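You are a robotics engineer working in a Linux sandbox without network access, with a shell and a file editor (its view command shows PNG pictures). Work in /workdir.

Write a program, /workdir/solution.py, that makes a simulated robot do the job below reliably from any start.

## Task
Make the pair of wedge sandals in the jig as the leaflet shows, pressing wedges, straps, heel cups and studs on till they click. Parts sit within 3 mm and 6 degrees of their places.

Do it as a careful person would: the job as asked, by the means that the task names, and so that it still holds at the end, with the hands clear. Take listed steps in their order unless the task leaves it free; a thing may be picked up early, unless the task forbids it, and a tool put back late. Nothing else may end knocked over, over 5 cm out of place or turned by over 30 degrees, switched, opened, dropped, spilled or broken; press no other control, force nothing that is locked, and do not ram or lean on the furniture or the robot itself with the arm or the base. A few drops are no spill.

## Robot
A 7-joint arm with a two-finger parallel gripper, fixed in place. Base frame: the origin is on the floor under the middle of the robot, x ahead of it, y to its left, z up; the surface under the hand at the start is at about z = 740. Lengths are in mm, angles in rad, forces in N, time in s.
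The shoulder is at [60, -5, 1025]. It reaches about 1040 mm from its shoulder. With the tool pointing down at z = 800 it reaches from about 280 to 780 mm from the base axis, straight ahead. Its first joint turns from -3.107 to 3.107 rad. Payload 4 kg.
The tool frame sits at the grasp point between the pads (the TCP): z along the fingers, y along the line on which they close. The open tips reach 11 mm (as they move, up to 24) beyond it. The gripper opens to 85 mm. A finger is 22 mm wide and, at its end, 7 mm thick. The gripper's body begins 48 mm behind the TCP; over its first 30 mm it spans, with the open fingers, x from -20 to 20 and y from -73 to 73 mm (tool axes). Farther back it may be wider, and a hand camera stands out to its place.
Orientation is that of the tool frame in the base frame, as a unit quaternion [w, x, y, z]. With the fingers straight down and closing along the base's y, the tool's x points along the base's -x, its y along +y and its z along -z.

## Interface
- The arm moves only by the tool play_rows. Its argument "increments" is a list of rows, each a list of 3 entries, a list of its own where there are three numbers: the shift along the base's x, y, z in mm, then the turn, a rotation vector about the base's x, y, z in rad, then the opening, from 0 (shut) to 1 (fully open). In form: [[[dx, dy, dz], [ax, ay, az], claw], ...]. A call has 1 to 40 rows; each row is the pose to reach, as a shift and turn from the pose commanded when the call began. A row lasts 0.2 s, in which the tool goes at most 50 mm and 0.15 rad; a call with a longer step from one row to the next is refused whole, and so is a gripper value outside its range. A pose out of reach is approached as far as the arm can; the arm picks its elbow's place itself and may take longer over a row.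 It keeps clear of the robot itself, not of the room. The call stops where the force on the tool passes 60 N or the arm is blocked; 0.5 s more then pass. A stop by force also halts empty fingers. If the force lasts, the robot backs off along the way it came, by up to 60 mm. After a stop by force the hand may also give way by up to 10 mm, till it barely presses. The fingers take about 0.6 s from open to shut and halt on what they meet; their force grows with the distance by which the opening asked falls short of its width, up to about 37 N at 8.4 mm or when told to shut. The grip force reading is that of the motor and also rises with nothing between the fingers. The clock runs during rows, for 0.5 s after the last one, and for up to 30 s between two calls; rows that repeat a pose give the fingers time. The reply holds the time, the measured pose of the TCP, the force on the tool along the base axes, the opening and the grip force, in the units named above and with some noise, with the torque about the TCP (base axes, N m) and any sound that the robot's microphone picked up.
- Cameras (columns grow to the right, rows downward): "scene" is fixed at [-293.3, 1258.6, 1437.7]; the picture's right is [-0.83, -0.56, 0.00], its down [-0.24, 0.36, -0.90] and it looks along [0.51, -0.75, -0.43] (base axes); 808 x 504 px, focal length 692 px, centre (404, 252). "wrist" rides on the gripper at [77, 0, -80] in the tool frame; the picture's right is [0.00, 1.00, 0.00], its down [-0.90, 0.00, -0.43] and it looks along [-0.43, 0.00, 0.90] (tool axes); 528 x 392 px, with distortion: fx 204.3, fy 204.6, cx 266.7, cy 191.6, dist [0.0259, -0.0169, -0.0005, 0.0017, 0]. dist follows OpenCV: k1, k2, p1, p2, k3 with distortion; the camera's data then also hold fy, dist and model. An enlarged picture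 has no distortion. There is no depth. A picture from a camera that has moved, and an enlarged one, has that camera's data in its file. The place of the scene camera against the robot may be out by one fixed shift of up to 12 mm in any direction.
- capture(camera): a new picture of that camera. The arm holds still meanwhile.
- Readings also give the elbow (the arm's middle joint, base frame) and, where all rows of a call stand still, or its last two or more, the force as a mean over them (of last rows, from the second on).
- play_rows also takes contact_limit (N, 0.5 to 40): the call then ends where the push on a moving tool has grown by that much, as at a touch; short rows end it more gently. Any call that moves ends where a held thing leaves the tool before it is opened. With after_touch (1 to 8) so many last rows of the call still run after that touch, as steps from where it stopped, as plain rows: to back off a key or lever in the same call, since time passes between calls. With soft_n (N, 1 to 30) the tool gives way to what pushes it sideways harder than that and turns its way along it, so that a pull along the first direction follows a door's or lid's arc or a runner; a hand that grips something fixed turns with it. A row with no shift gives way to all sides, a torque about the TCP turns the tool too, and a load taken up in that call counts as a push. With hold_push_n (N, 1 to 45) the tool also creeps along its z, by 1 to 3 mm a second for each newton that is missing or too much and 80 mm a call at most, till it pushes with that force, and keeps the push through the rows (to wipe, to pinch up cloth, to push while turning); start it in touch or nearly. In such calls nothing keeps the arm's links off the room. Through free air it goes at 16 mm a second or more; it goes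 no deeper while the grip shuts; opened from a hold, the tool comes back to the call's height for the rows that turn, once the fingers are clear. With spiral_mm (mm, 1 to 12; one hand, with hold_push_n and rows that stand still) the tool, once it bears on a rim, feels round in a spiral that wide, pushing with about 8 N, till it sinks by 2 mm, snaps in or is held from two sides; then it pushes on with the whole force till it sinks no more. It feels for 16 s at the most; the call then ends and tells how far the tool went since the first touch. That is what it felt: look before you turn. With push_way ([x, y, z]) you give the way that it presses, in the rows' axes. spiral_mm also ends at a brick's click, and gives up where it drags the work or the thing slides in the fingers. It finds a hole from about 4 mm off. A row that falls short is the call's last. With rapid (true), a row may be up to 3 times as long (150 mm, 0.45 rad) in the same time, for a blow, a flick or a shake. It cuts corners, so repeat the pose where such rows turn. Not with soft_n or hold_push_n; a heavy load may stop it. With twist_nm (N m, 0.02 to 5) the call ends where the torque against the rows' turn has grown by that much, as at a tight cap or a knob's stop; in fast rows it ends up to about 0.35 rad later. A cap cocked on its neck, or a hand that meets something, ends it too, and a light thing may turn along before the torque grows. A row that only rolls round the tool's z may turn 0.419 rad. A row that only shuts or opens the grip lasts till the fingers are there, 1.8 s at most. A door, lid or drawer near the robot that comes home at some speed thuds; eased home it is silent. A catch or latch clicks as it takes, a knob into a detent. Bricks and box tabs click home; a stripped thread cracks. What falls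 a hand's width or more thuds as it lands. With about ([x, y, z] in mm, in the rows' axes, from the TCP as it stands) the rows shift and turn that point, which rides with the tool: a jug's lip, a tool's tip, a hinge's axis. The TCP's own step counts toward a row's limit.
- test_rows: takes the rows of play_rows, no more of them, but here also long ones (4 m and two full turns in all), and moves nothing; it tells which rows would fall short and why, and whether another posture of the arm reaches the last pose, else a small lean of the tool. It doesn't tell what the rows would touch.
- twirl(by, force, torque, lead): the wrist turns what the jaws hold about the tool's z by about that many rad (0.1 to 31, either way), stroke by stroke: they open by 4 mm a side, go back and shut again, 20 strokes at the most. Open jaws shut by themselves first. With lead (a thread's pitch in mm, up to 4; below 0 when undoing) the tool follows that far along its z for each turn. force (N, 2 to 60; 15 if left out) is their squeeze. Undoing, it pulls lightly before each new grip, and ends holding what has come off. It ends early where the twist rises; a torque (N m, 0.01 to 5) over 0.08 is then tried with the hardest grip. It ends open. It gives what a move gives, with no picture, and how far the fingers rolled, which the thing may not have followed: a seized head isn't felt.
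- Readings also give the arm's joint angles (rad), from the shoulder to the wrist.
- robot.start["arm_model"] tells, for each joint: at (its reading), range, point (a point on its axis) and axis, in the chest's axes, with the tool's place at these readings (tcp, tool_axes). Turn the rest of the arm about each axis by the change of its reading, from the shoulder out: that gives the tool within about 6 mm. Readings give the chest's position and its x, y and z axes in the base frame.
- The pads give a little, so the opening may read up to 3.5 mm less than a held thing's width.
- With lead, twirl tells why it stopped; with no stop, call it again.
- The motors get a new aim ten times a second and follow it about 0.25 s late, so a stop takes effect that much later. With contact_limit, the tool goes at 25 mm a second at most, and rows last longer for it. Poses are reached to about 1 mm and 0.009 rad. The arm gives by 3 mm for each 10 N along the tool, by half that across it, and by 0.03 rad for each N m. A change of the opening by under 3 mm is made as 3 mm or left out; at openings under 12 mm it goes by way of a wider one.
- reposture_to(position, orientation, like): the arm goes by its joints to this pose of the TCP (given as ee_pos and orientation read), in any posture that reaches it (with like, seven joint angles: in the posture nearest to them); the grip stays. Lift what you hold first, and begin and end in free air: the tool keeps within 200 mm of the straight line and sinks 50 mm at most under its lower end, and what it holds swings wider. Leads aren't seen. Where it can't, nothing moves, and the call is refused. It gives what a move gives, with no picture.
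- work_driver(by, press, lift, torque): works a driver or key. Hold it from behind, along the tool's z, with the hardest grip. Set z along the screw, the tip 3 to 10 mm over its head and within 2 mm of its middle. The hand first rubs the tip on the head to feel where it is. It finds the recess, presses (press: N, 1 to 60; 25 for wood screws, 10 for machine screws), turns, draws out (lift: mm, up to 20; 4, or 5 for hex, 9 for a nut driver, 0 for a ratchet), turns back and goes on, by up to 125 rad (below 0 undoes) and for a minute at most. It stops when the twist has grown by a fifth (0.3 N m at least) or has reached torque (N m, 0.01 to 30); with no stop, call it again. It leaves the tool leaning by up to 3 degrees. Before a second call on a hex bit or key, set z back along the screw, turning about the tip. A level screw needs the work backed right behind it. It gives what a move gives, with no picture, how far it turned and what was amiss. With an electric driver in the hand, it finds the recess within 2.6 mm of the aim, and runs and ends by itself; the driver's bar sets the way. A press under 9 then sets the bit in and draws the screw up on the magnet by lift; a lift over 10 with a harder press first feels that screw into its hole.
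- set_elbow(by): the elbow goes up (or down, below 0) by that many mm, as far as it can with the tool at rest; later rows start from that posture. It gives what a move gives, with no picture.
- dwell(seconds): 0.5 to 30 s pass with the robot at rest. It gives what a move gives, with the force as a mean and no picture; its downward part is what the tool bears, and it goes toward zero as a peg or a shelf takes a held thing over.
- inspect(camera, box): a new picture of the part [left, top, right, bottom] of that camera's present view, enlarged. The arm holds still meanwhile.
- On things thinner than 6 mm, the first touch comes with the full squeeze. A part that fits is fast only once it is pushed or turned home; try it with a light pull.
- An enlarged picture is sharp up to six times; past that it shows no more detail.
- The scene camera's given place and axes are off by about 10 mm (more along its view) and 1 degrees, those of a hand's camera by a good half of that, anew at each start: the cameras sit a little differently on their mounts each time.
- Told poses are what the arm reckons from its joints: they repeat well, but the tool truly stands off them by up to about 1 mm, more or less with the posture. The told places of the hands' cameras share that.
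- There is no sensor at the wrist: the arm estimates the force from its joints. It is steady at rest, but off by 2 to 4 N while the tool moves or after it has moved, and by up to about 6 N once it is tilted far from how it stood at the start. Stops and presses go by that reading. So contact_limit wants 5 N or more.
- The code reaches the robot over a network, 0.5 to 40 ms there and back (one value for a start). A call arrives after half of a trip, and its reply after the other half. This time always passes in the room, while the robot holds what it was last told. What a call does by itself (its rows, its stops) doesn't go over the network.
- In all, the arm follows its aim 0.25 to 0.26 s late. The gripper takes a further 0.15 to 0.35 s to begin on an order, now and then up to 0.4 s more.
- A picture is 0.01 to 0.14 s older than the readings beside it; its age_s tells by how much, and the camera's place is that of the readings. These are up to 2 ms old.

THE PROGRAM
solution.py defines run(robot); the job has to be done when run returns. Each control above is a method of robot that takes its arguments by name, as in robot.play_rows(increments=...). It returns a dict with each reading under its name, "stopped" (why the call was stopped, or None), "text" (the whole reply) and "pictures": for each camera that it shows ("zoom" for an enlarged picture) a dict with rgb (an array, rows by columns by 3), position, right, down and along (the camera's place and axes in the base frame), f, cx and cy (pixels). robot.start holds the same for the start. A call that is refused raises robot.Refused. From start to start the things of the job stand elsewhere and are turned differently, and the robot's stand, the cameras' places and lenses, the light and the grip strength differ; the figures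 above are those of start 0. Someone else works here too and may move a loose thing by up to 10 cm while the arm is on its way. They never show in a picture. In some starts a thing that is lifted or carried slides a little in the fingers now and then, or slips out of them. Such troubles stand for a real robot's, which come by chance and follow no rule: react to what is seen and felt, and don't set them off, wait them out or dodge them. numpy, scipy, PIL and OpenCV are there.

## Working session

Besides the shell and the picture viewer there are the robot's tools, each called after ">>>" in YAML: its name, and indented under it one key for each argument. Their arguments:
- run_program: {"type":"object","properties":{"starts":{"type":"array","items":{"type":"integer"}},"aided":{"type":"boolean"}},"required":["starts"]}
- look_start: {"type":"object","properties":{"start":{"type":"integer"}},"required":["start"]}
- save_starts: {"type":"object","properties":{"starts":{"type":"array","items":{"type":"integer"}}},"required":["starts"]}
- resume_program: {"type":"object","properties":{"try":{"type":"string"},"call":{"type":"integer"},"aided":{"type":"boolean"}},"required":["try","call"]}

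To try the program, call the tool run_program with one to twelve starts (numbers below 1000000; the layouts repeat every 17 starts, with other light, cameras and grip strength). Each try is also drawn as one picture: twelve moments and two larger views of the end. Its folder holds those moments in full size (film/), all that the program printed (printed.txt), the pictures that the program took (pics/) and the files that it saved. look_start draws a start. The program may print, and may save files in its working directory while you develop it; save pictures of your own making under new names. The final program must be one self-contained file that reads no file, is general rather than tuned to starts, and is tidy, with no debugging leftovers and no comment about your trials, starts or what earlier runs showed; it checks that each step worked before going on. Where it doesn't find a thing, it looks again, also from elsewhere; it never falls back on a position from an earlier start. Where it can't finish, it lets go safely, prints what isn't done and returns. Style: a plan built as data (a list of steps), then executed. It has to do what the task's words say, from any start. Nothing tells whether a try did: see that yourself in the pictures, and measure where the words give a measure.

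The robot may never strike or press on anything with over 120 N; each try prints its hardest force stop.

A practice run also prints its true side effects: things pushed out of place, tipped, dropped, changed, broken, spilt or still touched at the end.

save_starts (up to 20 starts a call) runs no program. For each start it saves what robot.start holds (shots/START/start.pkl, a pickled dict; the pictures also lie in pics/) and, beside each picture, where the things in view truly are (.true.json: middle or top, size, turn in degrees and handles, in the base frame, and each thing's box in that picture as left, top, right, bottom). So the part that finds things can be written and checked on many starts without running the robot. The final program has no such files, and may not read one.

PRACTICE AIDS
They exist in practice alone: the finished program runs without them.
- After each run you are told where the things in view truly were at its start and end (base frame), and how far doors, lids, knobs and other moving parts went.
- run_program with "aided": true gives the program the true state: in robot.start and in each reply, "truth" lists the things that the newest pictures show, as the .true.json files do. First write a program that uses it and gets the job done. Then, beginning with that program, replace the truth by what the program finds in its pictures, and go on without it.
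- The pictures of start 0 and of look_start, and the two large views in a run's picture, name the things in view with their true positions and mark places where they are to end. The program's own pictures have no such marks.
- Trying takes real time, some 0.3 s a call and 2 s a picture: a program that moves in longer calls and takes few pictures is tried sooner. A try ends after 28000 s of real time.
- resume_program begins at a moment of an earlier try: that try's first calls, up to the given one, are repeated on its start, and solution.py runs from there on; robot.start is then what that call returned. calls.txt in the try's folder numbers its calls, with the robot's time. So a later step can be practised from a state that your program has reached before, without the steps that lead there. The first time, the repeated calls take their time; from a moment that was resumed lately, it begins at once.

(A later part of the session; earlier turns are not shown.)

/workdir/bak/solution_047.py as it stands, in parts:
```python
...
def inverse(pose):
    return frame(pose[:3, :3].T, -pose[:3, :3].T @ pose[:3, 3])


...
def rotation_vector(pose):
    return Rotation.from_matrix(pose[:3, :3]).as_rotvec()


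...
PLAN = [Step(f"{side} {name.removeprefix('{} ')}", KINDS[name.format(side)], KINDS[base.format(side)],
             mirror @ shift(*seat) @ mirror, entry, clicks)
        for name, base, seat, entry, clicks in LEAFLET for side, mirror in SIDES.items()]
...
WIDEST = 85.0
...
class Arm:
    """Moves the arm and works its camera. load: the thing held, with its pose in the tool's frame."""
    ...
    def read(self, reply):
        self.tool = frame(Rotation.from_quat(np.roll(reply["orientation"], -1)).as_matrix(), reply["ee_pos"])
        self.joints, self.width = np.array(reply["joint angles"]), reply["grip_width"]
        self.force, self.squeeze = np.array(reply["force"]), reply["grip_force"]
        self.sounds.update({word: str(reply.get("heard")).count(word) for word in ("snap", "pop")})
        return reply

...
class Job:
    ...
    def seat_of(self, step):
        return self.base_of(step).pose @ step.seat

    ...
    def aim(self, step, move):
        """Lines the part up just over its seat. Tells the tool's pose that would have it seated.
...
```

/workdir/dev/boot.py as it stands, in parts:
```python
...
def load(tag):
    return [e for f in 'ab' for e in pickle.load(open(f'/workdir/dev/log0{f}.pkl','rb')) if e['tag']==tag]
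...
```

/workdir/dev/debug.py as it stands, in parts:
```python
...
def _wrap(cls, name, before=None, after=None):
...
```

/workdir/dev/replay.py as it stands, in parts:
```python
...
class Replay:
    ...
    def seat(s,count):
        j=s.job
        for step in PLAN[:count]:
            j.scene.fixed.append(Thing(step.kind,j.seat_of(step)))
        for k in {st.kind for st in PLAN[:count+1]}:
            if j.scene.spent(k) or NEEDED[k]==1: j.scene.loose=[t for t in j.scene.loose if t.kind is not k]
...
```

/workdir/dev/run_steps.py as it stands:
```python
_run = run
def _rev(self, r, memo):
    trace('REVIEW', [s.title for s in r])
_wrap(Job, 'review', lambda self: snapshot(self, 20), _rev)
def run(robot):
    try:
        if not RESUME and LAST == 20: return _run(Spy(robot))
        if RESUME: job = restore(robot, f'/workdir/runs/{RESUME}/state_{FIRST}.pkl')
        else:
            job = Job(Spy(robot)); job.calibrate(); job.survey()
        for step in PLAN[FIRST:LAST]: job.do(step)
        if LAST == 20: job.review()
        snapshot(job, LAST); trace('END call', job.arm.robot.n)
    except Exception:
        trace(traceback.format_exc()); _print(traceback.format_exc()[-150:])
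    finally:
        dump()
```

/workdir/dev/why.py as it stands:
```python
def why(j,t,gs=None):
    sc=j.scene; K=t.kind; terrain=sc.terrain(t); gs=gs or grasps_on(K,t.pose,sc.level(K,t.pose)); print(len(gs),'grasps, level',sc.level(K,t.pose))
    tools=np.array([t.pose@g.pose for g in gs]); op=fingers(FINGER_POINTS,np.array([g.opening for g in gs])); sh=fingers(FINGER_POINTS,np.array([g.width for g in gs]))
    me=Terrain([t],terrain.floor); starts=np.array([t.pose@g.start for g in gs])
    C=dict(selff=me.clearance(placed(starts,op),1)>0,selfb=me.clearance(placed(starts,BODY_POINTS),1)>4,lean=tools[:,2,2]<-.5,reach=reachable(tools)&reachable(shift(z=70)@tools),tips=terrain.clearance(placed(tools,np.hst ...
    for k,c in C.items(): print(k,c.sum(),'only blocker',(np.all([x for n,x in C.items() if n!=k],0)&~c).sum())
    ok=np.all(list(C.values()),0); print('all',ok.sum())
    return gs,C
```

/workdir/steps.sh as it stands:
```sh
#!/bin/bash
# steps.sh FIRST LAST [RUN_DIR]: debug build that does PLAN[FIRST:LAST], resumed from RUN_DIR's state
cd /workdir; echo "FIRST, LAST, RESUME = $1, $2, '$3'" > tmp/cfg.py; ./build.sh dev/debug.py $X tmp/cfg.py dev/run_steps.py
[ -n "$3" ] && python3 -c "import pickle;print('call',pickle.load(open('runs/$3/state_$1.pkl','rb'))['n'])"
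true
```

```bash
cd /workdir && cat > dev/x4.py <<'E'
# injected drops of soles near the jig
DROPS = {s.title: 1 for s in PLAN[:6]}; _play = Arm.play; _rng = np.random.default_rng(int.from_bytes(os.getcwd().encode()[-12:], 'little') % 2**32); CUR = ['']; JOB = []
_wrap(Job, 'do', lambda self, step: (CUR.__setitem__(0, step.title), JOB.append(self)))
def play(self, poses, **options):
    key = CUR[0]
    if DROPS.get(key, 0) > 0 and not options and self.holding and len(poses) >= 6:
        job = JOB[-1]; seat = job.seat_of(next(s for s in PLAN if s.title == key))
        d = np.array([np.linalg.norm(((p @ self.load.pose)[:3, 3] - seat[:3, 3])[:2]) for p in poses]); want = _rng.uniform(8, 110)
        if d.min() < want:
            DROPS[key] -= 1; k = max(int(np.argmax(d < want)) - 3, 0); poses = list(poses) + [poses[-1]] * 4
            if k > 16: _play(self, poses[:k - 12]); poses = poses[k - 12:]; k = 12
            batch = poses[:k + 4]
            rows = [[(p[:3, 3] - self.aim[:3, 3]).tolist(), rotation_vector(p @ inverse(self.aim)).tolist(), float((self.opening if i < k else 85) / WIDEST)] for i, p in enumerate(batch)]
            self.read(self.robot.play_rows(increments=rows)); self.aim = batch[-1].copy(); self.held_width = np.inf
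            return 'INJECTED'
    return _play(self, poses, **options)
Arm.play = play
E
X=dev/x4.py ./steps.sh 0 6
```

```text
2294 solution.py
```

>>> run_program:
  starts: [75,76,77,78,79,80,81,82]

```text
start 75: the program ran to its end; ended at 417 s after 242 calls; force stops 0; side effects: none; picture: runs/048_start75/film.png
truly, at the start (base frame, mm): left outsole middle [452.0, 281.0, 752.0], turned -88.0 degrees; left midsole middle [446.0, 402.0, 744.0], turned -95.0 degrees; large flower middle [741.0, 206.0, 743.0], turned 123.0 degrees; small flower middle [762.0, 300.0, 743.0], turned 156.0 degrees; right outsole middle [446.0, -92.0, 752.0], turned -98.0 degrees; right midsole middle [450.0, -209.0, 744.0], turned -90.0 degrees; large flower middle [640.0, -9.0, 743.0], turned -92.0 degrees; small flower middle [745.0, -33.0, 743.0], turned 74.0 degrees; left cork wedge middle [450.0, 515.0, 758.0], turned -90.0 degrees; left toe strap middle [798.0, 468.0, 751.0], turned -81.0 degrees; narrow strap middle [705.0, 392.0, 749.0], turned 100.0 degrees; instep strap middle [377.0, 639.0, 750.0], turned -115.0 degrees; heel cup middle [641.0, 141.0, 761.0], turned -110.0 degrees; flower stud middle [707.0, 334.0, 746.0], turned -89.0 degrees; right cork wedge middle [442.0, -309.0, 758.0], turned -90.0 degrees; right toe strap middle [726.0, -257.0, 751.0], turned 145.0 degrees
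truly, at the end (base frame, mm): left outsole middle [458.0, 158.0, 762.0], turned -91.0 degrees; left midsole middle [458.0, 158.0, 762.0], turned -91.0 degrees; large flower middle [741.0, 206.0, 743.0], turned 123.0 degrees; small flower middle [762.0, 300.0, 743.0], turned 156.0 degrees; right outsole middle [459.0, 41.0, 762.0], turned -90.0 degrees; right midsole middle [459.0, 41.0, 762.0], turned -90.0 degrees; large flower middle [640.0, -9.0, 743.0], turned -92.0 degrees; small flower middle [745.0, -33.0, 743.0], turned 74.0 degrees; left cork wedge middle [458.0, 158.0, 785.0], turned -91.0 degrees; left toe strap middle [798.0, 468.0, 751.0], turned -81.0 degrees; narrow strap middle [705.0, 392.0, 749.0], turned 100.0 degrees; instep strap middle [377.0, 639.0, 750.0], turned -115.0 degrees; heel cup middle [641.0, 141.0, 761.0], turned -110.0 degrees; flower stud middle [707.0, 334.0, 746.0], turned -89.0 degrees; right cork wedge middle [459.0, 41.0, 785.0], turned -90.0 degrees; right toe strap middle [726.0, -257.0, 751.0], turned 145.0 degrees
left outsole: INJECTED
right outsole: INJECTED
left midsole: INJECTED
right midsole: INJECTED
left wedge: INJECTED
right wedge: INJECTED

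start 76: the program ran to its end; ended at 441 s after 242 calls; force stops 0; side effects: none; picture: runs/048_start76/film.png
truly, at the start (base frame, mm): left outsole middle [430.0, 298.0, 752.0], turned 87.0 degrees; left midsole middle [433.0, 412.0, 744.0], turned -95.0 degrees; large flower middle [660.0, 169.0, 743.0], turned -76.0 degrees; small flower middle [751.0, 360.0, 743.0], turned 55.0 degrees; right outsole middle [425.0, -91.0, 752.0], turned -86.0 degrees; right midsole middle [455.0, -213.0, 744.0], turned -87.0 degrees; large flower middle [640.0, -13.0, 743.0], turned -90.0 degrees; small flower middle [752.0, -27.0, 743.0], turned -108.0 degrees; left cork wedge middle [454.0, 572.0, 758.0], turned -64.0 degrees; left toe strap middle [672.0, 410.0, 753.0], turned 62.0 degrees; narrow strap middle [741.0, 203.0, 749.0], turned 81.0 degrees; instep strap middle [635.0, 147.0, 754.0], turned 16.0 degrees; heel cup middle [731.0, 91.0, 761.0], turned -27.0 degrees; flower stud middle [678.0, 299.0, 746.0], turned -118.0 degrees; right cork wedge middle [455.0, -384.0, 758.0], turned 125.0 degrees; right toe strap middle [674.0, -171.0, 751.0], turned -98.0 degrees
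truly, at the end (base frame, mm): left outsole middle [457.0, 157.0, 762.0], turned -90.0 degrees; left midsole middle [457.0, 156.0, 762.0], turned -91.0 degrees; large flower middle [660.0, 169.0, 743.0], turned -76.0 degrees; small flower middle [751.0, 360.0, 743.0], turned 55.0 degrees; right outsole middle [458.0, 43.0, 762.0], turned -90.0 degrees; right midsole middle [458.0, 42.0, 762.0], turned -90.0 degrees; large flower middle [640.0, -13.0, 743.0], turned -90.0 degrees; small flower middle [752.0, -27.0, 743.0], turned -108.0 degrees; left cork wedge middle [457.0, 156.0, 785.0], turned -91.0 degrees; left toe strap middle [672.0, 410.0, 753.0], turned 62.0 degrees; narrow strap middle [741.0, 203.0, 749.0], turned 81.0 degrees; instep strap middle [635.0, 147.0, 754.0], turned 16.0 degrees; heel cup middle [731.0, 91.0, 761.0], turned -27.0 degrees; flower stud middle [678.0, 299.0, 746.0], turned -118.0 degrees; right cork wedge middle [458.0, 43.0, 785.0], turned -90.0 degrees; right toe strap middle [674.0, -171.0, 751.0], turned -98.0 degrees
left outsole: INJECTED
right outsole: INJECTED
left midsole: INJECTED
right midsole: INJECTED
left wedge: INJECTED
right wedge: INJECTED

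start 77: the program ran to its end; ended at 767 s after 241 calls; force stops 0; side effects: none; picture: runs/048_start77/film.png
truly, at the start (base frame, mm): left outsole middle [427.0, 285.0, 752.0], turned -81.0 degrees; left midsole middle [441.0, 414.0, 744.0], turned -91.0 degrees; large flower middle [702.0, 520.0, 743.0], turned 180.0 degrees; small flower middle [737.0, 16.0, 743.0], turned 82.0 degrees; right outsole middle [429.0, -85.0, 752.0], turned -94.0 degrees; right midsole middle [441.0, -211.0, 744.0], turned -89.0 degrees; large flower middle [640.0, -13.0, 743.0], turned -90.0 degrees; small flower middle [657.0, 140.0, 743.0], turned 62.0 degrees; left cork wedge middle [427.0, 600.0, 758.0], turned -40.0 degrees; left toe strap middle [623.0, 614.0, 753.0], turned 130.0 degrees; narrow strap middle [682.0, 224.0, 749.0], turned 123.0 degrees; instep strap middle [821.0, 393.0, 750.0], turned -120.0 degrees; heel cup middle [715.0, -174.0, 761.0], turned 43.0 degrees; flower stud middle [693.0, 286.0, 746.0], turned -55.0 degrees; right cork wedge middle [425.0, -396.0, 758.0], turned -11.0 degrees; right toe strap middle [552.0, -405.0, 751.0], turned -99.0 degrees
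truly, at the end (base frame, mm): left outsole middle [426.0, 261.0, 752.0], turned -84.0 degrees; left midsole middle [441.0, 414.0, 744.0], turned -91.0 degrees; large flower middle [702.0, 520.0, 743.0], turned 180.0 degrees; small flower middle [737.0, 16.0, 743.0], turned 82.0 degrees; right outsole middle [429.0, -85.0, 752.0], turned -94.0 degrees; right midsole middle [441.0, -211.0, 744.0], turned -89.0 degrees; small flower middle [657.0, 140.0, 743.0], turned 62.0 degrees; left cork wedge middle [427.0, 600.0, 758.0], turned -40.0 degrees; left toe strap middle [623.0, 614.0, 753.0], turned 130.0 degrees; narrow strap middle [682.0, 224.0, 749.0], turned 123.0 degrees; instep strap middle [821.0, 393.0, 750.0], turned -120.0 degrees; heel cup middle [715.0, -174.0, 761.0], turned 43.0 degrees; flower stud middle [693.0, 286.0, 746.0], turned -55.0 degrees; right cork wedge middle [425.0, -396.0, 758.0], turned -11.0 degrees; right toe strap middle [552.0, -405.0, 751.0], turned -99.0 degrees; narrow strap middle [652.0, -17.0, 754.0], turned -105.0 degrees
left outsole: INJECTED
left outsole: the left outsole can't be taken
left outsole: the left outsole can't be taken
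left outsole: the left outsole can't be taken
left outsole: the left outsole can't be taken
left outsole: the left outsole can't be taken
left outsole: the left outsole can't be taken
left outsole: the left outsole can't be taken
k)
  File "solution.py", line 2124, in do
    raise Trouble(f"the {step.title} would not go on")
<run_path>.Trouble: the left outsole would not go on

start 78: the program ran to its end; ended at 443 s after 259 calls; force stops 0; side effects: none; picture: runs/048_start78/film.png
truly, at the start (base frame, mm): left outsole middle [391.0, 281.0, 752.0], turned -91.0 degrees; left midsole middle [393.0, 407.0, 744.0], turned -83.0 degrees; large flower middle [672.0, -53.0, 743.0], turned -44.0 degrees; small flower middle [684.0, 196.0, 743.0], turned 170.0 degrees; right outsole middle [400.0, -103.0, 752.0], turned -90.0 degrees; right midsole middle [400.0, -209.0, 744.0], turned -90.0 degrees; large flower middle [589.0, 142.0, 743.0], turned 100.0 degrees; small flower middle [705.0, -170.0, 743.0], turned 180.0 degrees; left cork wedge middle [338.0, 610.0, 758.0], turned 16.0 degrees; left toe strap middle [513.0, 579.0, 755.0], turned -63.0 degrees; narrow strap middle [660.0, 477.0, 749.0], turned -95.0 degrees; instep strap middle [585.0, 362.0, 755.0], turned -159.0 degrees; heel cup middle [707.0, 392.0, 761.0], turned 71.0 degrees; flower stud middle [608.0, 230.0, 746.0], turned -72.0 degrees; right cork wedge middle [409.0, -387.0, 758.0], turned 158.0 degrees; right toe strap middle [571.0, -115.0, 760.0], turned 82.0 degrees
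truly, at the end (base frame, mm): left outsole middle [408.0, 158.0, 762.0], turned -90.0 degrees; left midsole middle [408.0, 158.0, 762.0], turned -90.0 degrees; large flower middle [672.0, -53.0, 743.0], turned -44.0 degrees; small flower middle [684.0, 196.0, 743.0], turned 170.0 degrees; right outsole middle [409.0, 42.0, 762.0], turned -90.0 degrees; right midsole middle [409.0, 42.0, 762.0], turned -90.0 degrees; large flower middle [589.0, 142.0, 743.0], turned 100.0 degrees; left cork wedge middle [408.0, 158.0, 785.0], turned -90.0 degrees; left toe strap middle [513.0, 579.0, 755.0], turned -63.0 degrees; narrow strap middle [660.0, 477.0, 749.0], turned -95.0 degrees; instep strap middle [585.0, 362.0, 755.0], turned -159.0 degrees; heel cup middle [707.0, 392.0, 761.0], turned 71.0 degrees; flower stud middle [608.0, 230.0, 746.0], turned -72.0 degrees; right cork wedge middle [409.0, 42.0, 785.0], turned -90.0 degrees; right toe strap middle [575.0, -139.0, 763.0], turned 51.0 degrees; narrow strap middle [623.0, -334.0, 752.0], turned 132.0 degrees
left outsole: INJECTED
right outsole: INJECTED
left midsole: INJECTED
right midsole: INJECTED
left wedge: INJECTED
right wedge: INJECTED

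start 79: the program ran to its end; ended at 413 s after 240 calls; force stops 0; side effects: none; picture: runs/048_start79/film.png
truly, at the start (base frame, mm): left outsole middle [461.0, 242.0, 752.0], turned -95.0 degrees; left midsole middle [461.0, 384.0, 744.0], turned -87.0 degrees; large flower middle [652.0, 138.0, 743.0], turned 135.0 degrees; small flower middle [699.0, 55.0, 743.0], turned 88.0 degrees; right outsole middle [461.0, -154.0, 752.0], turned -89.0 degrees; right midsole middle [447.0, -258.0, 744.0], turned -93.0 degrees; large flower middle [735.0, -29.0, 743.0], turned 57.0 degrees; small flower middle [649.0, -42.0, 743.0], turned -5.0 degrees; left cork wedge middle [437.0, 529.0, 758.0], turned -71.0 degrees; left toe strap middle [684.0, 324.0, 751.0], turned -104.0 degrees; narrow strap middle [632.0, 590.0, 749.0], turned 22.0 degrees; instep strap middle [723.0, 148.0, 780.0], turned 93.0 degrees; heel cup middle [747.0, -142.0, 761.0], turned -55.0 degrees; flower stud middle [744.0, 420.0, 746.0], turned -178.0 degrees; right cork wedge middle [450.0, -365.0, 758.0], turned -90.0 degrees; right toe strap middle [512.0, -510.0, 751.0], turned -93.0 degrees
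truly, at the end (base frame, mm): left outsole middle [458.0, 107.0, 762.0], turned -90.0 degrees; left midsole middle [458.0, 108.0, 762.0], turned -90.0 degrees; large flower middle [652.0, 138.0, 743.0], turned 135.0 degrees; small flower middle [699.0, 55.0, 743.0], turned 88.0 degrees; right outsole middle [459.0, -8.0, 762.0], turned -90.0 degrees; right midsole middle [459.0, -8.0, 762.0], turned -90.0 degrees; large flower middle [735.0, -29.0, 743.0], turned 57.0 degrees; small flower middle [649.0, -42.0, 743.0], turned -5.0 degrees; left cork wedge middle [458.0, 107.0, 785.0], turned -90.0 degrees; left toe strap middle [684.0, 324.0, 751.0], turned -104.0 degrees; narrow strap middle [632.0, 590.0, 749.0], turned 22.0 degrees; instep strap middle [723.0, 148.0, 780.0], turned 93.0 degrees; heel cup middle [747.0, -142.0, 761.0], turned -55.0 degrees; flower stud middle [744.0, 420.0, 746.0], turned -178.0 degrees; right cork wedge middle [459.0, -8.0, 785.0], turned -90.0 degrees; right toe strap middle [512.0, -510.0, 751.0], turned -93.0 degrees
left outsole: INJECTED
right outsole: INJECTED
left midsole: INJECTED
right midsole: INJECTED
left wedge: INJECTED
right wedge: INJECTED

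start 80: the program ran to its end; ended at 508 s after 297 calls; force stops 0; side effects: none; picture: runs/048_start80/film.png
truly, at the start (base frame, mm): left outsole middle [444.0, 205.0, 752.0], turned -90.0 degrees; left midsole middle [457.0, 312.0, 744.0], turned -94.0 degrees; large flower middle [706.0, 114.0, 743.0], turned -137.0 degrees; small flower middle [735.0, -10.0, 743.0], turned -80.0 degrees; right outsole middle [436.0, -192.0, 752.0], turned -92.0 degrees; right midsole middle [464.0, -309.0, 744.0], turned -86.0 degrees; large flower middle [640.0, -113.0, 743.0], turned -90.0 degrees; small flower middle [753.0, -80.0, 744.0], turned -100.0 degrees; left cork wedge middle [424.0, 468.0, 758.0], turned -116.0 degrees; left toe strap middle [738.0, 484.0, 751.0], turned 123.0 degrees; narrow strap middle [822.0, 303.0, 749.0], turned -24.0 degrees; instep strap middle [601.0, 387.0, 755.0], turned 22.0 degrees; heel cup middle [740.0, 212.0, 761.0], turned 36.0 degrees; flower stud middle [643.0, 40.0, 746.0], turned 6.0 degrees; right cork wedge middle [457.0, -464.0, 758.0], turned 72.0 degrees; right toe strap middle [719.0, -215.0, 751.0], turned 160.0 degrees
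truly, at the end (base frame, mm): left outsole middle [458.0, 57.0, 762.0], turned -90.0 degrees; left midsole middle [458.0, 57.0, 762.0], turned -90.0 degrees; large flower middle [706.0, 114.0, 743.0], turned -137.0 degrees; small flower middle [735.0, -10.0, 743.0], turned -80.0 degrees; right outsole middle [459.0, -58.0, 762.0], turned -90.0 degrees; right midsole middle [459.0, -57.0, 762.0], turned -90.0 degrees; large flower middle [640.0, -113.0, 743.0], turned -90.0 degrees; small flower middle [753.0, -80.0, 744.0], turned -100.0 degrees; left cork wedge middle [458.0, 57.0, 785.0], turned -90.0 degrees; left toe strap middle [738.0, 484.0, 751.0], turned 123.0 degrees; narrow strap middle [822.0, 303.0, 749.0], turned -24.0 degrees; instep strap middle [601.0, 387.0, 755.0], turned 22.0 degrees; heel cup middle [740.0, 212.0, 761.0], turned 36.0 degrees; flower stud middle [643.0, 40.0, 746.0], turned 6.0 degrees; right cork wedge middle [459.0, -58.0, 785.0], turned -90.0 degrees; right toe strap middle [719.0, -215.0, 751.0], turned 160.0 degrees
left outsole: the part has moved
left outsole: INJECTED
right outsole: INJECTED
right outsole: the fingers met something
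right outsole: the fingers met something
left midsole: INJECTED
right midsole: INJECTED
left wedge: INJECTED
right wedge: INJECTED

start 81: the program ran to its end; ended at 583 s after 286 calls; force stops 0; side effects: none; picture: runs/048_start81/film.png
truly, at the start (base frame, mm): left outsole middle [221.0, 432.0, 752.0], turned -43.0 degrees; left midsole middle [132.0, 514.0, 744.0], turned -45.0 degrees; large flower middle [353.0, 782.0, 743.0], turned 11.0 degrees; small flower middle [343.0, 687.0, 743.0], turned 6.0 degrees; right outsole middle [489.0, 123.0, 752.0], turned -46.0 degrees; right midsole middle [572.0, 64.0, 744.0], turned -45.0 degrees; large flower middle [578.0, 346.0, 743.0], turned -42.0 degrees; small flower middle [671.0, 357.0, 743.0], turned -96.0 degrees; left cork wedge middle [22.0, 586.0, 758.0], turned 141.0 degrees; left toe strap middle [152.0, 709.0, 756.0], turned -62.0 degrees; narrow strap middle [423.0, 587.0, 749.0], turned -178.0 degrees; instep strap middle [258.0, 644.0, 755.0], turned 87.0 degrees; heel cup middle [465.0, 476.0, 761.0], turned -77.0 degrees; flower stud middle [538.0, 274.0, 746.0], turned -134.0 degrees; right cork wedge middle [695.0, -59.0, 758.0], turned -91.0 degrees; right toe strap middle [651.0, 238.0, 761.0], turned 15.0 degrees
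truly, at the end (base frame, mm): left outsole middle [318.0, 329.0, 762.0], turned -45.0 degrees; left midsole middle [318.0, 329.0, 762.0], turned -45.0 degrees; right outsole middle [400.0, 247.0, 762.0], turned -44.0 degrees; right midsole middle [399.0, 247.0, 762.0], turned -44.0 degrees; large flower middle [578.0, 346.0, 743.0], turned -42.0 degrees; small flower middle [671.0, 357.0, 743.0], turned -96.0 degrees; left cork wedge middle [16.0, 591.0, 758.0], turned 142.0 degrees; left toe strap middle [152.0, 709.0, 756.0], turned -62.0 degrees; narrow strap middle [423.0, 587.0, 749.0], turned -178.0 degrees; instep strap middle [258.0, 644.0, 755.0], turned 87.0 degrees; heel cup middle [465.0, 476.0, 761.0], turned -77.0 degrees; flower stud middle [538.0, 274.0, 746.0], turned -134.0 degrees; instep strap middle [589.0, 467.0, 750.0], turned 48.0 degrees; heel cup middle [509.0, 399.0, 761.0], turned -40.0 degrees; flower stud middle [722.0, 378.0, 746.0], turned -38.0 degrees; strap holder middle [261.0, 621.0, 747.0], turned -45.0 degrees
left outsole: INJECTED
right outsole: INJECTED
right outsole: stopped in row 2: the held thing left the tool; the commanded pose is now the measured one
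left midsole: INJECTED
left midsole: the left midsole can't be taken
left midsole: the left midsole can't be taken
right midsole: INJECTED
^
Refused: row 1 steps farther than a row can; nothing moved

start 82: the program ran to its end; ended at 808 s after 254 calls; force stops 0; side effects: none; picture: runs/048_start82/film.png
truly, at the start (base frame, mm): left outsole middle [360.0, 240.0, 752.0], turned -86.0 degrees; left midsole middle [390.0, 351.0, 744.0], turned -90.0 degrees; large flower middle [699.0, -56.0, 743.0], turned -146.0 degrees; small flower middle [667.0, 35.0, 743.0], turned 37.0 degrees; right outsole middle [394.0, -149.0, 752.0], turned -97.0 degrees; right midsole middle [400.0, -259.0, 744.0], turned -90.0 degrees; large flower middle [603.0, -20.0, 743.0], turned -79.0 degrees; small flower middle [679.0, 100.0, 743.0], turned 159.0 degrees; left cork wedge middle [430.0, 536.0, 758.0], turned 144.0 degrees; left toe strap middle [732.0, 458.0, 751.0], turned 123.0 degrees; narrow strap middle [599.0, 174.0, 752.0], turned 118.0 degrees; instep strap middle [635.0, 337.0, 752.0], turned 13.0 degrees; heel cup middle [659.0, 169.0, 761.0], turned -77.0 degrees; right cork wedge middle [418.0, -429.0, 758.0], turned 41.0 degrees; right toe strap middle [715.0, -177.0, 751.0], turned -102.0 degrees; narrow strap middle [606.0, -166.0, 753.0], turned 103.0 degrees
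truly, at the end (base frame, mm): left outsole middle [375.0, 208.0, 752.0], turned -85.0 degrees; left midsole middle [390.0, 351.0, 744.0], turned -90.0 degrees; large flower middle [699.0, -56.0, 743.0], turned -146.0 degrees; small flower middle [667.0, 35.0, 743.0], turned 37.0 degrees; right outsole middle [394.0, -149.0, 752.0], turned -97.0 degrees; right midsole middle [400.0, -259.0, 744.0], turned -90.0 degrees; large flower middle [603.0, -20.0, 743.0], turned -79.0 degrees; small flower middle [679.0, 100.0, 743.0], turned 159.0 degrees; left cork wedge middle [430.0, 536.0, 758.0], turned 144.0 degrees; left toe strap middle [732.0, 458.0, 751.0], turned 123.0 degrees; narrow strap middle [599.0, 174.0, 752.0], turned 118.0 degrees; instep strap middle [635.0, 337.0, 752.0], turned 13.0 degrees; heel cup middle [659.0, 169.0, 761.0], turned -77.0 degrees; right cork wedge middle [418.0, -429.0, 758.0], turned 41.0 degrees; right toe strap middle [715.0, -177.0, 751.0], turned -102.0 degrees; narrow strap middle [606.0, -166.0, 753.0], turned 103.0 degrees
left outsole: INJECTED
left outsole: the left outsole can't be taken
left outsole: the left outsole can't be taken
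left outsole: the left outsole can't be taken
left outsole: the left outsole can't be taken
left outsole: the left outsole can't be taken
left outsole: the left outsole can't be taken
left outsole: the left outsole can't be taken
k)
  File "solution.py", line 2124, in do
    raise Trouble(f"the {step.title} would not go on")
<run_path>.Trouble: the left outsole would not go on
```

```bash
cd /workdir; tail -42 runs/048_start81/trace.txt | cut -c1-220; cat tv.sh; ./tv.sh 048_start81 "STEP 2" 70 midsole | cut -c1-200
```

```text
   #278 573.2s play[3] d=[-51.6  13.8   4. ]  p=[37.1, 598.4, 862.1] F=[-0.8, 0.2, -1.4] w=64.5/0   
   #279 view 92 f=276
  PICK left wedge       c=[ 21.9 585.8 757.7] yaw=141.4 tilt=0.0 sup=0.87 seen=0.98 w=54.1 lean=0 goal=[ 38.49 598.31 763.61]
   #280 575.4s play[4] d=[  1.2   0.1 -55.5]  p=[38.3, 597.9, 806.9] F=[-1.2, -1.1, 0.0] w=64.5/0   
   #281 view 93 f=251
   #282 578.1s play[10] d=[  0.    0.1 -43.3] {'contact_limit': 6} p=[38.7, 598.1, 763.6] F=[-1.7, -1.7, 0.6] w=64.5/0   
   #283 579.7s play[1] d=[0. 0. 0.]  p=[38.7, 598.2, 764.0] F=[-1.3, -1.0, 0.1] w=54.8/43   
   #284 581.0s play[4] d=[ 0.  0. 25.]  p=[38.3, 598.7, 788.3] F=[-0.6, -1.1, -1.8] w=54.8/43   
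   #285 582.6s play[10] d=[110.1 -57.3  31.7]  p=[62.9, 588.6, 820.4] F=[-0.9, -0.9, -0.2] w=34.3/3 q=[ 1.1  1.3 -1.3  1.2  1.2  1.5  1.6] stopped in row 5: the held thing left the tool; the commande 
Traceback (most recent call last):
  File "solution.py", line 2288, in run
    for step in PLAN[FIRST:LAST]: job.do(step)
                                  ~~~~~~^^^^^^
  File "solution.py", line 2202, in g
    r = f(self, *a, **k)
  File "solution.py", line 2202, in g
    r = f(self, *a, **k)
  File "solution.py", line 2119, in do
    return self.settle(step, self.seat_of(step)) if pressed else self.fetch_and_seat(step)
                                                                 ~~~~~~~~~~~~~~~~~~~^^^^^^
  File "solution.py", line 2054, in fetch_and_seat
    move = self.carry(step, route)
  File "solution.py", line 1925, in carry
    arm.travel(hover, self.scene.terrain())
    ~~~~~~~~~~^^^^^^^^^^^^^^^^^^^^^^^^^^^^^
  File "solution.py", line 1398, in travel
    self.move(rise + across + fall + [goal])
    ~~~~~~~~~^^^^^^^^^^^^^^^^^^^^^^^^^^^^^^^
  File "solution.py", line 1324, in move
    stopped = self.play(poses)
  File "solution.py", line 2271, in play
    self.read(self.robot.play_rows(increments=rows)); self.aim = batch[-1].copy(); self.held_width = np.inf
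              ~~~~~~~~~~~~~~~~~~~~^^^^^^^^^^^^^^^^^
  File "solution.py", line 2177, in call
    r = getattr(s.robot, name)(**kw); s.n += 1; s.last = r; s.t = r.get('time', s.t)
Refused: row 1 steps farther than a row can; nothing moved

#!/bin/bash
# tv.sh RUN FROM_REGEX N [keep-regex]: events with view numbers
awk -v pat="$2" '$0~pat{f=1} f' /workdir/runs/$1/trace.txt | grep -E "view [0-9]|^!!|^STEP|PICK|REST|SEEN|HUNT|load sup|TOUCH|^      [-+~] .*(${4:-.})|FINAL|AIM" | sed -E 's/ +#[0-9]+ view ([0-9]+) f=[0-9]+/v\1/; s/ seen=[0-9.]+//; s/([0-9]{3})\.[0-9]+/\1/g; s/ +/ /g; s/ goal=.*//' | awk '/^v[0-9]/{printf "%s ", $0; next} {print}' | head -${3:-60} | cut -c1-140
STEP 2 left midsole call=129 t=251 cpu=79
v46  PICK left midsole c=[132 513 744] yaw=-44.6 tilt=0.1 sup=0.94 w=54.1 lean=0
v47 !! left midsole: INJECTED
v48  SEEN [0. 0. 0.] [0. 0. 0.] mis=0.0 sup=0.00
v49  + left midsole c=[260 412. 744] yaw=-39.4 tilt=0.0 sup=0.78
v50 v51 v52 v53 v54 v55 v56 v57 v58 v59 v60 !! left midsole: the left midsole can't be taken
v61 v62 v63 v64 v65 v66 v67 v68 v69 v70 v71 !! left midsole: the left midsole can't be taken
v72  SEEN [ -0.12 0.05 -10.13] [ 0.33 -1.99 0.01] mis=11.7 sup=0.87
v73 v74  PICK left midsole c=[259 411 744] yaw=-39.3 tilt=0.1 sup=0.92 w=52.8 lean=38
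v75 v76  load sup=0.92 moved [ 0.25 -0.01 -0.88] [-0.1 0.2 0.2]
 REST [153 521 739] [ 0. 0. -60.] price=7.2
v77  PICK left midsole c=[154 522 744] yaw=-59.9 tilt=0.1 sup=0.92 w=54.1 lean=0
v78 v79  load sup=0.84 moved [0.06 0. 0.52] [-0.5 -0. -0.3]
v80  load sup=0.82 moved [-0.08 -0.03 -0.01] [-0.4 0.1 -0.1]
 AIMED
v81  SEEN [ 0. 0.22 -0.76] [-0.23 -0.73 -0.37] mis=1.5 sup=0.90
STEP 3 right midsole call=240 t=509 cpu=159
v82  PICK right midsole c=[571 64.8 744] yaw=-45.0 tilt=0.1 sup=0.94 w=54.1 lean=0
v83 !! right midsole: INJECTED
v84  SEEN [0. 0. 0.] [0. 0. 0.] mis=0.0 sup=0.00
v85  + right midsole c=[503 161 744] yaw=-47.3 tilt=0.0 sup=0.84
v86 v87  PICK right midsole c=[503 161 744] yaw=-47.3 tilt=0.1 sup=0.92 w=54.1 lean=0
v88 v89  load sup=0.83 moved [0.25 0.04 0.28] [ 0.7 -0.1 0.4]
v90  load sup=0.83 moved [-0.08 -0.01 0.05] [-0. 0. 0.1]
 AIMED
v91  SEEN [ 0.58 -0.19 -0.41] [-0.26 0.79 0.17] mis=1.2 sup=0.90
STEP 4 left wedge call=276 t=567 cpu=168
v92  PICK left wedge c=[ 21.9 585 757] yaw=141 tilt=0.0 sup=0.87 w=54.1 lean=0
v93 
```

```bash
cd /workdir && ./tv.sh 048_start80 "STEP 1 " 40 outsole | cut -c1-220; ./tv.sh 048_start82 "STEP 0" 20 outsole | cut -c1-220;  ./tv.sh 048_start77 "STEP 0" 20 outsole | cut -c1-220; cat dev/show.py
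```

```text
STEP 1 right outsole call=74 t=150 cpu=50
v30  PICK right outsole c=[ 436 -191 751] yaw=-91.7 tilt=0.1 sup=0.94 w=54.1 lean=0
v31 !! right outsole: INJECTED
v32  SEEN [0. 0. 0.] [0. 0. 0.] mis=0.0 sup=0.00
v33  + right outsole c=[ 443 -157 751] yaw=-95.4 tilt=0.1 sup=0.76
v34 v35  PICK right outsole c=[ 443 -157 751] yaw=-95.4 tilt=0.0 sup=0.82 w=57.6 lean=0
v36 !! right outsole: the fingers met something
v37  SEEN [0. 0. 0.] [0. 0. 0.] mis=0.0 sup=0.00
v38 v39  PICK right outsole c=[ 443 -157 751] yaw=-95.4 tilt=0.0 sup=0.81 w=57.6 lean=0
v40 !! right outsole: the fingers met something
v41  SEEN [0. 0. 0.] [0. 0. 0.] mis=0.0 sup=0.00
v42 v43  PICK right outsole c=[ 442 -157 751] yaw=-95.6 tilt=0.0 sup=0.82 w=55.2 lean=13
v44 v45  load sup=0.85 moved [-0.25 -0.01 0.25] [ 0. 0. -0.3]
v46  load sup=0.84 moved [-0.04 0. -0.06] [-0. -0. -0.]
 AIMED
v47  SEEN [-0.12 -0.65 -0.66] [-0.04 0.03 -0.14] mis=0.9 sup=0.88
STEP 2 left midsole call=128 t=240 cpu=73
v48  PICK left midsole c=[457 312 743] yaw=-94.0 tilt=0.1 sup=0.93 w=54.1 lean=0
v49 !! left midsole: INJECTED
v50  SEEN [-0.05 0.46 -9.85] [ 0.33 -0.85 -0.05] mis=10.8 sup=0.92
v51 v52 v53  PICK left midsole c=[481 151 750] yaw=-99.4 tilt=8.8 sup=0.91 w=54.1 lean=9
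v54 v55  load sup=0.83 moved [ 0.28 -0.11 1.23] [ 0.3 0. -0.2]
v56  load sup=0.83 moved [-0.11 -0.02 0.08] [-0.4 -0. 0. ]
 AIMED
v57  SEEN [ 0.63 0.99 -0.41] [-0.2 -0.36 -0.46] mis=1.2 sup=0.91
STEP 3 right midsole call=165 t=295 cpu=81
v58  PICK right midsole c=[ 464 -308 743] yaw=-85.8 tilt=0.0 sup=0.93 w=54.1 lean=0
v59 !! right midsole: INJECTED
v60  SEEN [-0.37 1.26 -8.8 ] [-1.47 1.7 -0.04] mis=12.0 sup=0.91
v61 v62 v63  PICK right midsole c=[ 480 -186 743] yaw=-89.7 tilt=0.0 sup=0.94 w=54.1 lean=0
v64 v65  load sup=0.83 moved [-0.57 0.37 0.31] [ 0.2 -0.2 0. ]
v66  load sup=0.85 moved [-0.02 0.04 -0.02] [-0.2 0. 0. ]
 AIMED
v67  SEEN [-0.23 1.35 -0.65] [-0.15 0.05 0.03] mis=1.5 sup=0.89
STEP 4 left wedge call=199 t=350 cpu=88
v68  PICK left wedge c=[423 467 757] yaw=-116 tilt=0.0 sup=0.84 w=54.1 lean=0
v69 !! left wedge: INJECTED
v70  SEEN [ 0.59 0.27 -13.28] [-2.93 -5.61 0.07] mis=20.8 sup=0.38
v71 v72 v73  PICK left wedge c=[489 140 764] yaw=-87.3 tilt=9.7 sup=0.82 w=54.7 lean=16
v74 v75  load sup=0.78 moved [-0.38 0.36 0.37] [-0.3 -0.1 -0. ]
STEP 0 left outsole call=31 t=79 cpu=31
v16  PICK left outsole c=[360 240 752] yaw=-86.4 tilt=0.0 sup=0.92 w=54.1 lean=0
v17 !! left outsole: INJECTED
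v18  SEEN [0. 0. 0.] [0. 0. 0.] mis=0.0 sup=0.00
v19  + left outsole c=[375 207 752] yaw=-85.3 tilt=0.1 sup=0.74
v20 v21 v22 v23 v24 v25 v26 v27 v28 v29  ~ 3.2 left outsole c=[375 207 752] yaw=-85.1 tilt=2.8 sup=0.88
v30  ~ 3.3 left outsole c=[375 207 752] yaw=-85.2 tilt=0.1 sup=0.87
!! left outsole: the left outsole can't be taken
v31  SEEN [0. 0. 0.] [0. 0. 0.] mis=0.0 sup=0.00
v32 v33 v34 v35 v36 v37 v38 v39 v40 v41 v42 !! left outsole: the left outsole can't be taken
v43  SEEN [0. 0. 0.] [0. 0. 0.] mis=0.0 sup=0.00
v44 v45 v46 v47 v48  ~ 3.5 left outsole c=[375 207. 753] yaw=-85.0 tilt=3.0 sup=0.88
v49  ~ 3.5 left outsole c=[375 207 752] yaw=-85.3 tilt=0.0 sup=0.80
v50 v51  + left outsole c=[375 207 752] yaw=-85.3 tilt=0.0 sup=0.83
 - left outsole c=[375. 207 752] yaw=-85.3 tilt=0.1 sup=0.79
v52 v53  + left outsole c=[375 206 752] yaw=-85.1 tilt=0.0 sup=0.89
 - left outsole c=[376. 206 752] yaw=-85.3 tilt=0.3 sup=0.82
v54 !! left outsole: the left outsole can't be taken
v55  SEEN [0. 0. 0.] [0. 0. 0.] mis=0.0 sup=0.00
v56 v57 v58 v59 v60 v61 v62  ~ 3.0 left outsole c=[376 207 752] yaw=-85.4 tilt=0.2 sup=0.85
STEP 0 left outsole call=31 t=81 cpu=34
v16  PICK left outsole c=[426 284 751] yaw=-81.0 tilt=0.0 sup=0.95 w=57.6 lean=0
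v17 !! left outsole: INJECTED
v18  SEEN [0. 0. 0.] [0. 0. 0.] mis=0.0 sup=0.00
v19  + left outsole c=[426 260 751] yaw=-84.2 tilt=0.1 sup=0.77
v20 v21 v22 v23 v24 v25 v26 v27 v28 v29 v30 !! left outsole: the left outsole can't be taken
v31  SEEN [0. 0. 0.] [0. 0. 0.] mis=0.0 sup=0.00
v32 v33 v34 v35 v36 v37 v38 v39 v40 v41 v42 !! left outsole: the left outsole can't be taken
v43  SEEN [0. 0. 0.] [0. 0. 0.] mis=0.0 sup=0.00
v44 v45 v46 v47 v48 v49 v50 v51 v52 v53 v54 !! left outsole: the left outsole can't be taken
v55  SEEN [0. 0. 0.] [0. 0. 0.] mis=0.0 sup=0.00
v56 v57 v58 v59 v60 v61 v62 v63 v64 v65 v66 !! left outsole: the left outsole can't be taken
v67  SEEN [0. 0. 0.] [0. 0. 0.] mis=0.0 sup=0.00
v68 v69 v70 v71 v72 v73 v74 v75 v76 v77  + left outsole c=[425 259 751] yaw=-84.1 tilt=0.0 sup=0.87
 - left outsole c=[426. 259 751] yaw=-84.1 tilt=0.2 sup=0.82
v78 !! left outsole: the left outsole can't be taken
v79  SEEN [0. 0. 0.] [0. 0. 0.] mis=0.0 sup=0.00
v80 v81 v82 v83 v84 v85 v86 v87 v88 v89 v90 !! left outsole: the left outsole can't be taken
v91 v92  ~ 3.1 left outsole c=[426 261. 751] yaw=-84.3 tilt=0.1 sup=0.86
v93 v94 v95 v96 v97 v98 v99 v100 v101 !! left outsole: the left outsole can't be taken
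# show.py RUN i j k ... : logged views with their fits
exec(open('/workdir/dev/lib.py').read())
import argparse; p=argparse.ArgumentParser(); p.add_argument('run'); p.add_argument('i',nargs='*',type=int); p.add_argument('-c',type=int,default=3); p.add_argument('-s',type=float,default=1); p.add_argument('-n',action='store_true'); a=p.parse_args()
L=pickle.load(open(glob.glob(f'/workdir/runs/{a.run}*/log.pkl')[0],'rb')); ims=[]
for i in a.i or range(len(L)):
    e=L[i]; v=View(e['pic'],e['tool']@e['mount'],e['fingers'].astype(float),e['blue'])
    im=draw(v,e['pic']['rgb'],[] if a.n else [Thing(KINDS[n],p,s) for n,p,s in e['fits']],a.s); cv2.putText(im,str(i),(3,14),0,.5,(0,255,255)); ims.append(im)
mont(ims,'/workdir/tmp/a.png',a.c)
```

```bash
cd /workdir && cat src/a_geometry.py | sed -n 1,110p
```

```text
"""Makes the pair of wedge sandals in the jig, in the order of the leaflet.

Every part is a small 3D model that is fitted to the edges in enlarged pictures of the
wrist camera. Lengths are in mm, angles in rad, poses are 4 x 4 matrices in the base frame.
"""
from collections import Counter
from contextlib import suppress
from copy import copy
from functools import cache
from typing import NamedTuple

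import cv2
import numpy as np
from scipy import ndimage
from scipy.optimize import least_squares
from scipy.spatial import cKDTree
from scipy.spatial.transform import Rotation, Slerp

# ------------------------------------------------------------------------------ geometry

UP = np.array([0.0, 0.0, 1.0])


def unit(v):
    v = np.asarray(v, float)
    return v / np.maximum(np.linalg.norm(v, axis=-1, keepdims=True), 1e-12)


def wrap(angle):
    return (angle + np.pi) % (2 * np.pi) - np.pi


def frame(rotation=None, position=(0, 0, 0)):
    pose = np.eye(4)
    if rotation is not None:
        pose[:3, :3] = rotation
    pose[:3, 3] = position
    return pose


def shift(x=0.0, y=0.0, z=0.0):
    return frame(None, (x, y, z))


def turn(x=0.0, y=0.0, z=0.0):
    return frame(cv2.Rodrigues(np.array([x, y, z], float))[0])


def nudge(step):
    """The pose for a shift (first three numbers) and a rotation vector (last three)."""
    return shift(*step[:3]) @ turn(*step[3:])


def inverse(pose):
    return frame(pose[:3, :3].T, -pose[:3, :3].T @ pose[:3, 3])


def apply(pose, points):
    return np.asarray(points, float) @ pose[:3, :3].T + pose[:3, 3]


def placed(poses, points):
    """The points under each of many poses."""
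    return points @ poses[:, :3, :3].transpose(0, 2, 1) + poses[:, None, :3, 3]


def rotation_vector(pose):
    return Rotation.from_matrix(pose[:3, :3]).as_rotvec()


def difference(a, b):
    """Distance and angle between two poses."""
    return np.linalg.norm(a[:3, 3] - b[:3, 3]), np.linalg.norm(rotation_vector(inverse(a) @ b))


def close(a, b, distance, angle):
    return bool(np.less(difference(a, b), (distance, angle)).all())


def between(a, b, share):
    step = inverse(a) @ b
    return a @ nudge(share * np.r_[step[:3, 3], rotation_vector(step)])


def heading(pose):
    return np.arctan2(pose[1, 0], pose[0, 0])


def align(a, b):
    """The shortest turn that takes direction a to direction b."""
    axis = np.cross(unit(a) + [1e-9, 0, 0], unit(b))
    return turn(*unit(axis) * np.arctan2(np.linalg.norm(axis), unit(a) @ unit(b)))


def directions(count):
    """Directions spread evenly over all sides."""
    z, angle = np.linspace(-1, 1, count), 2.4 * np.arange(count)
    return np.c_[np.sqrt(1 - z ** 2) * np.cos(angle), np.sqrt(1 - z ** 2) * np.sin(angle), z]
```

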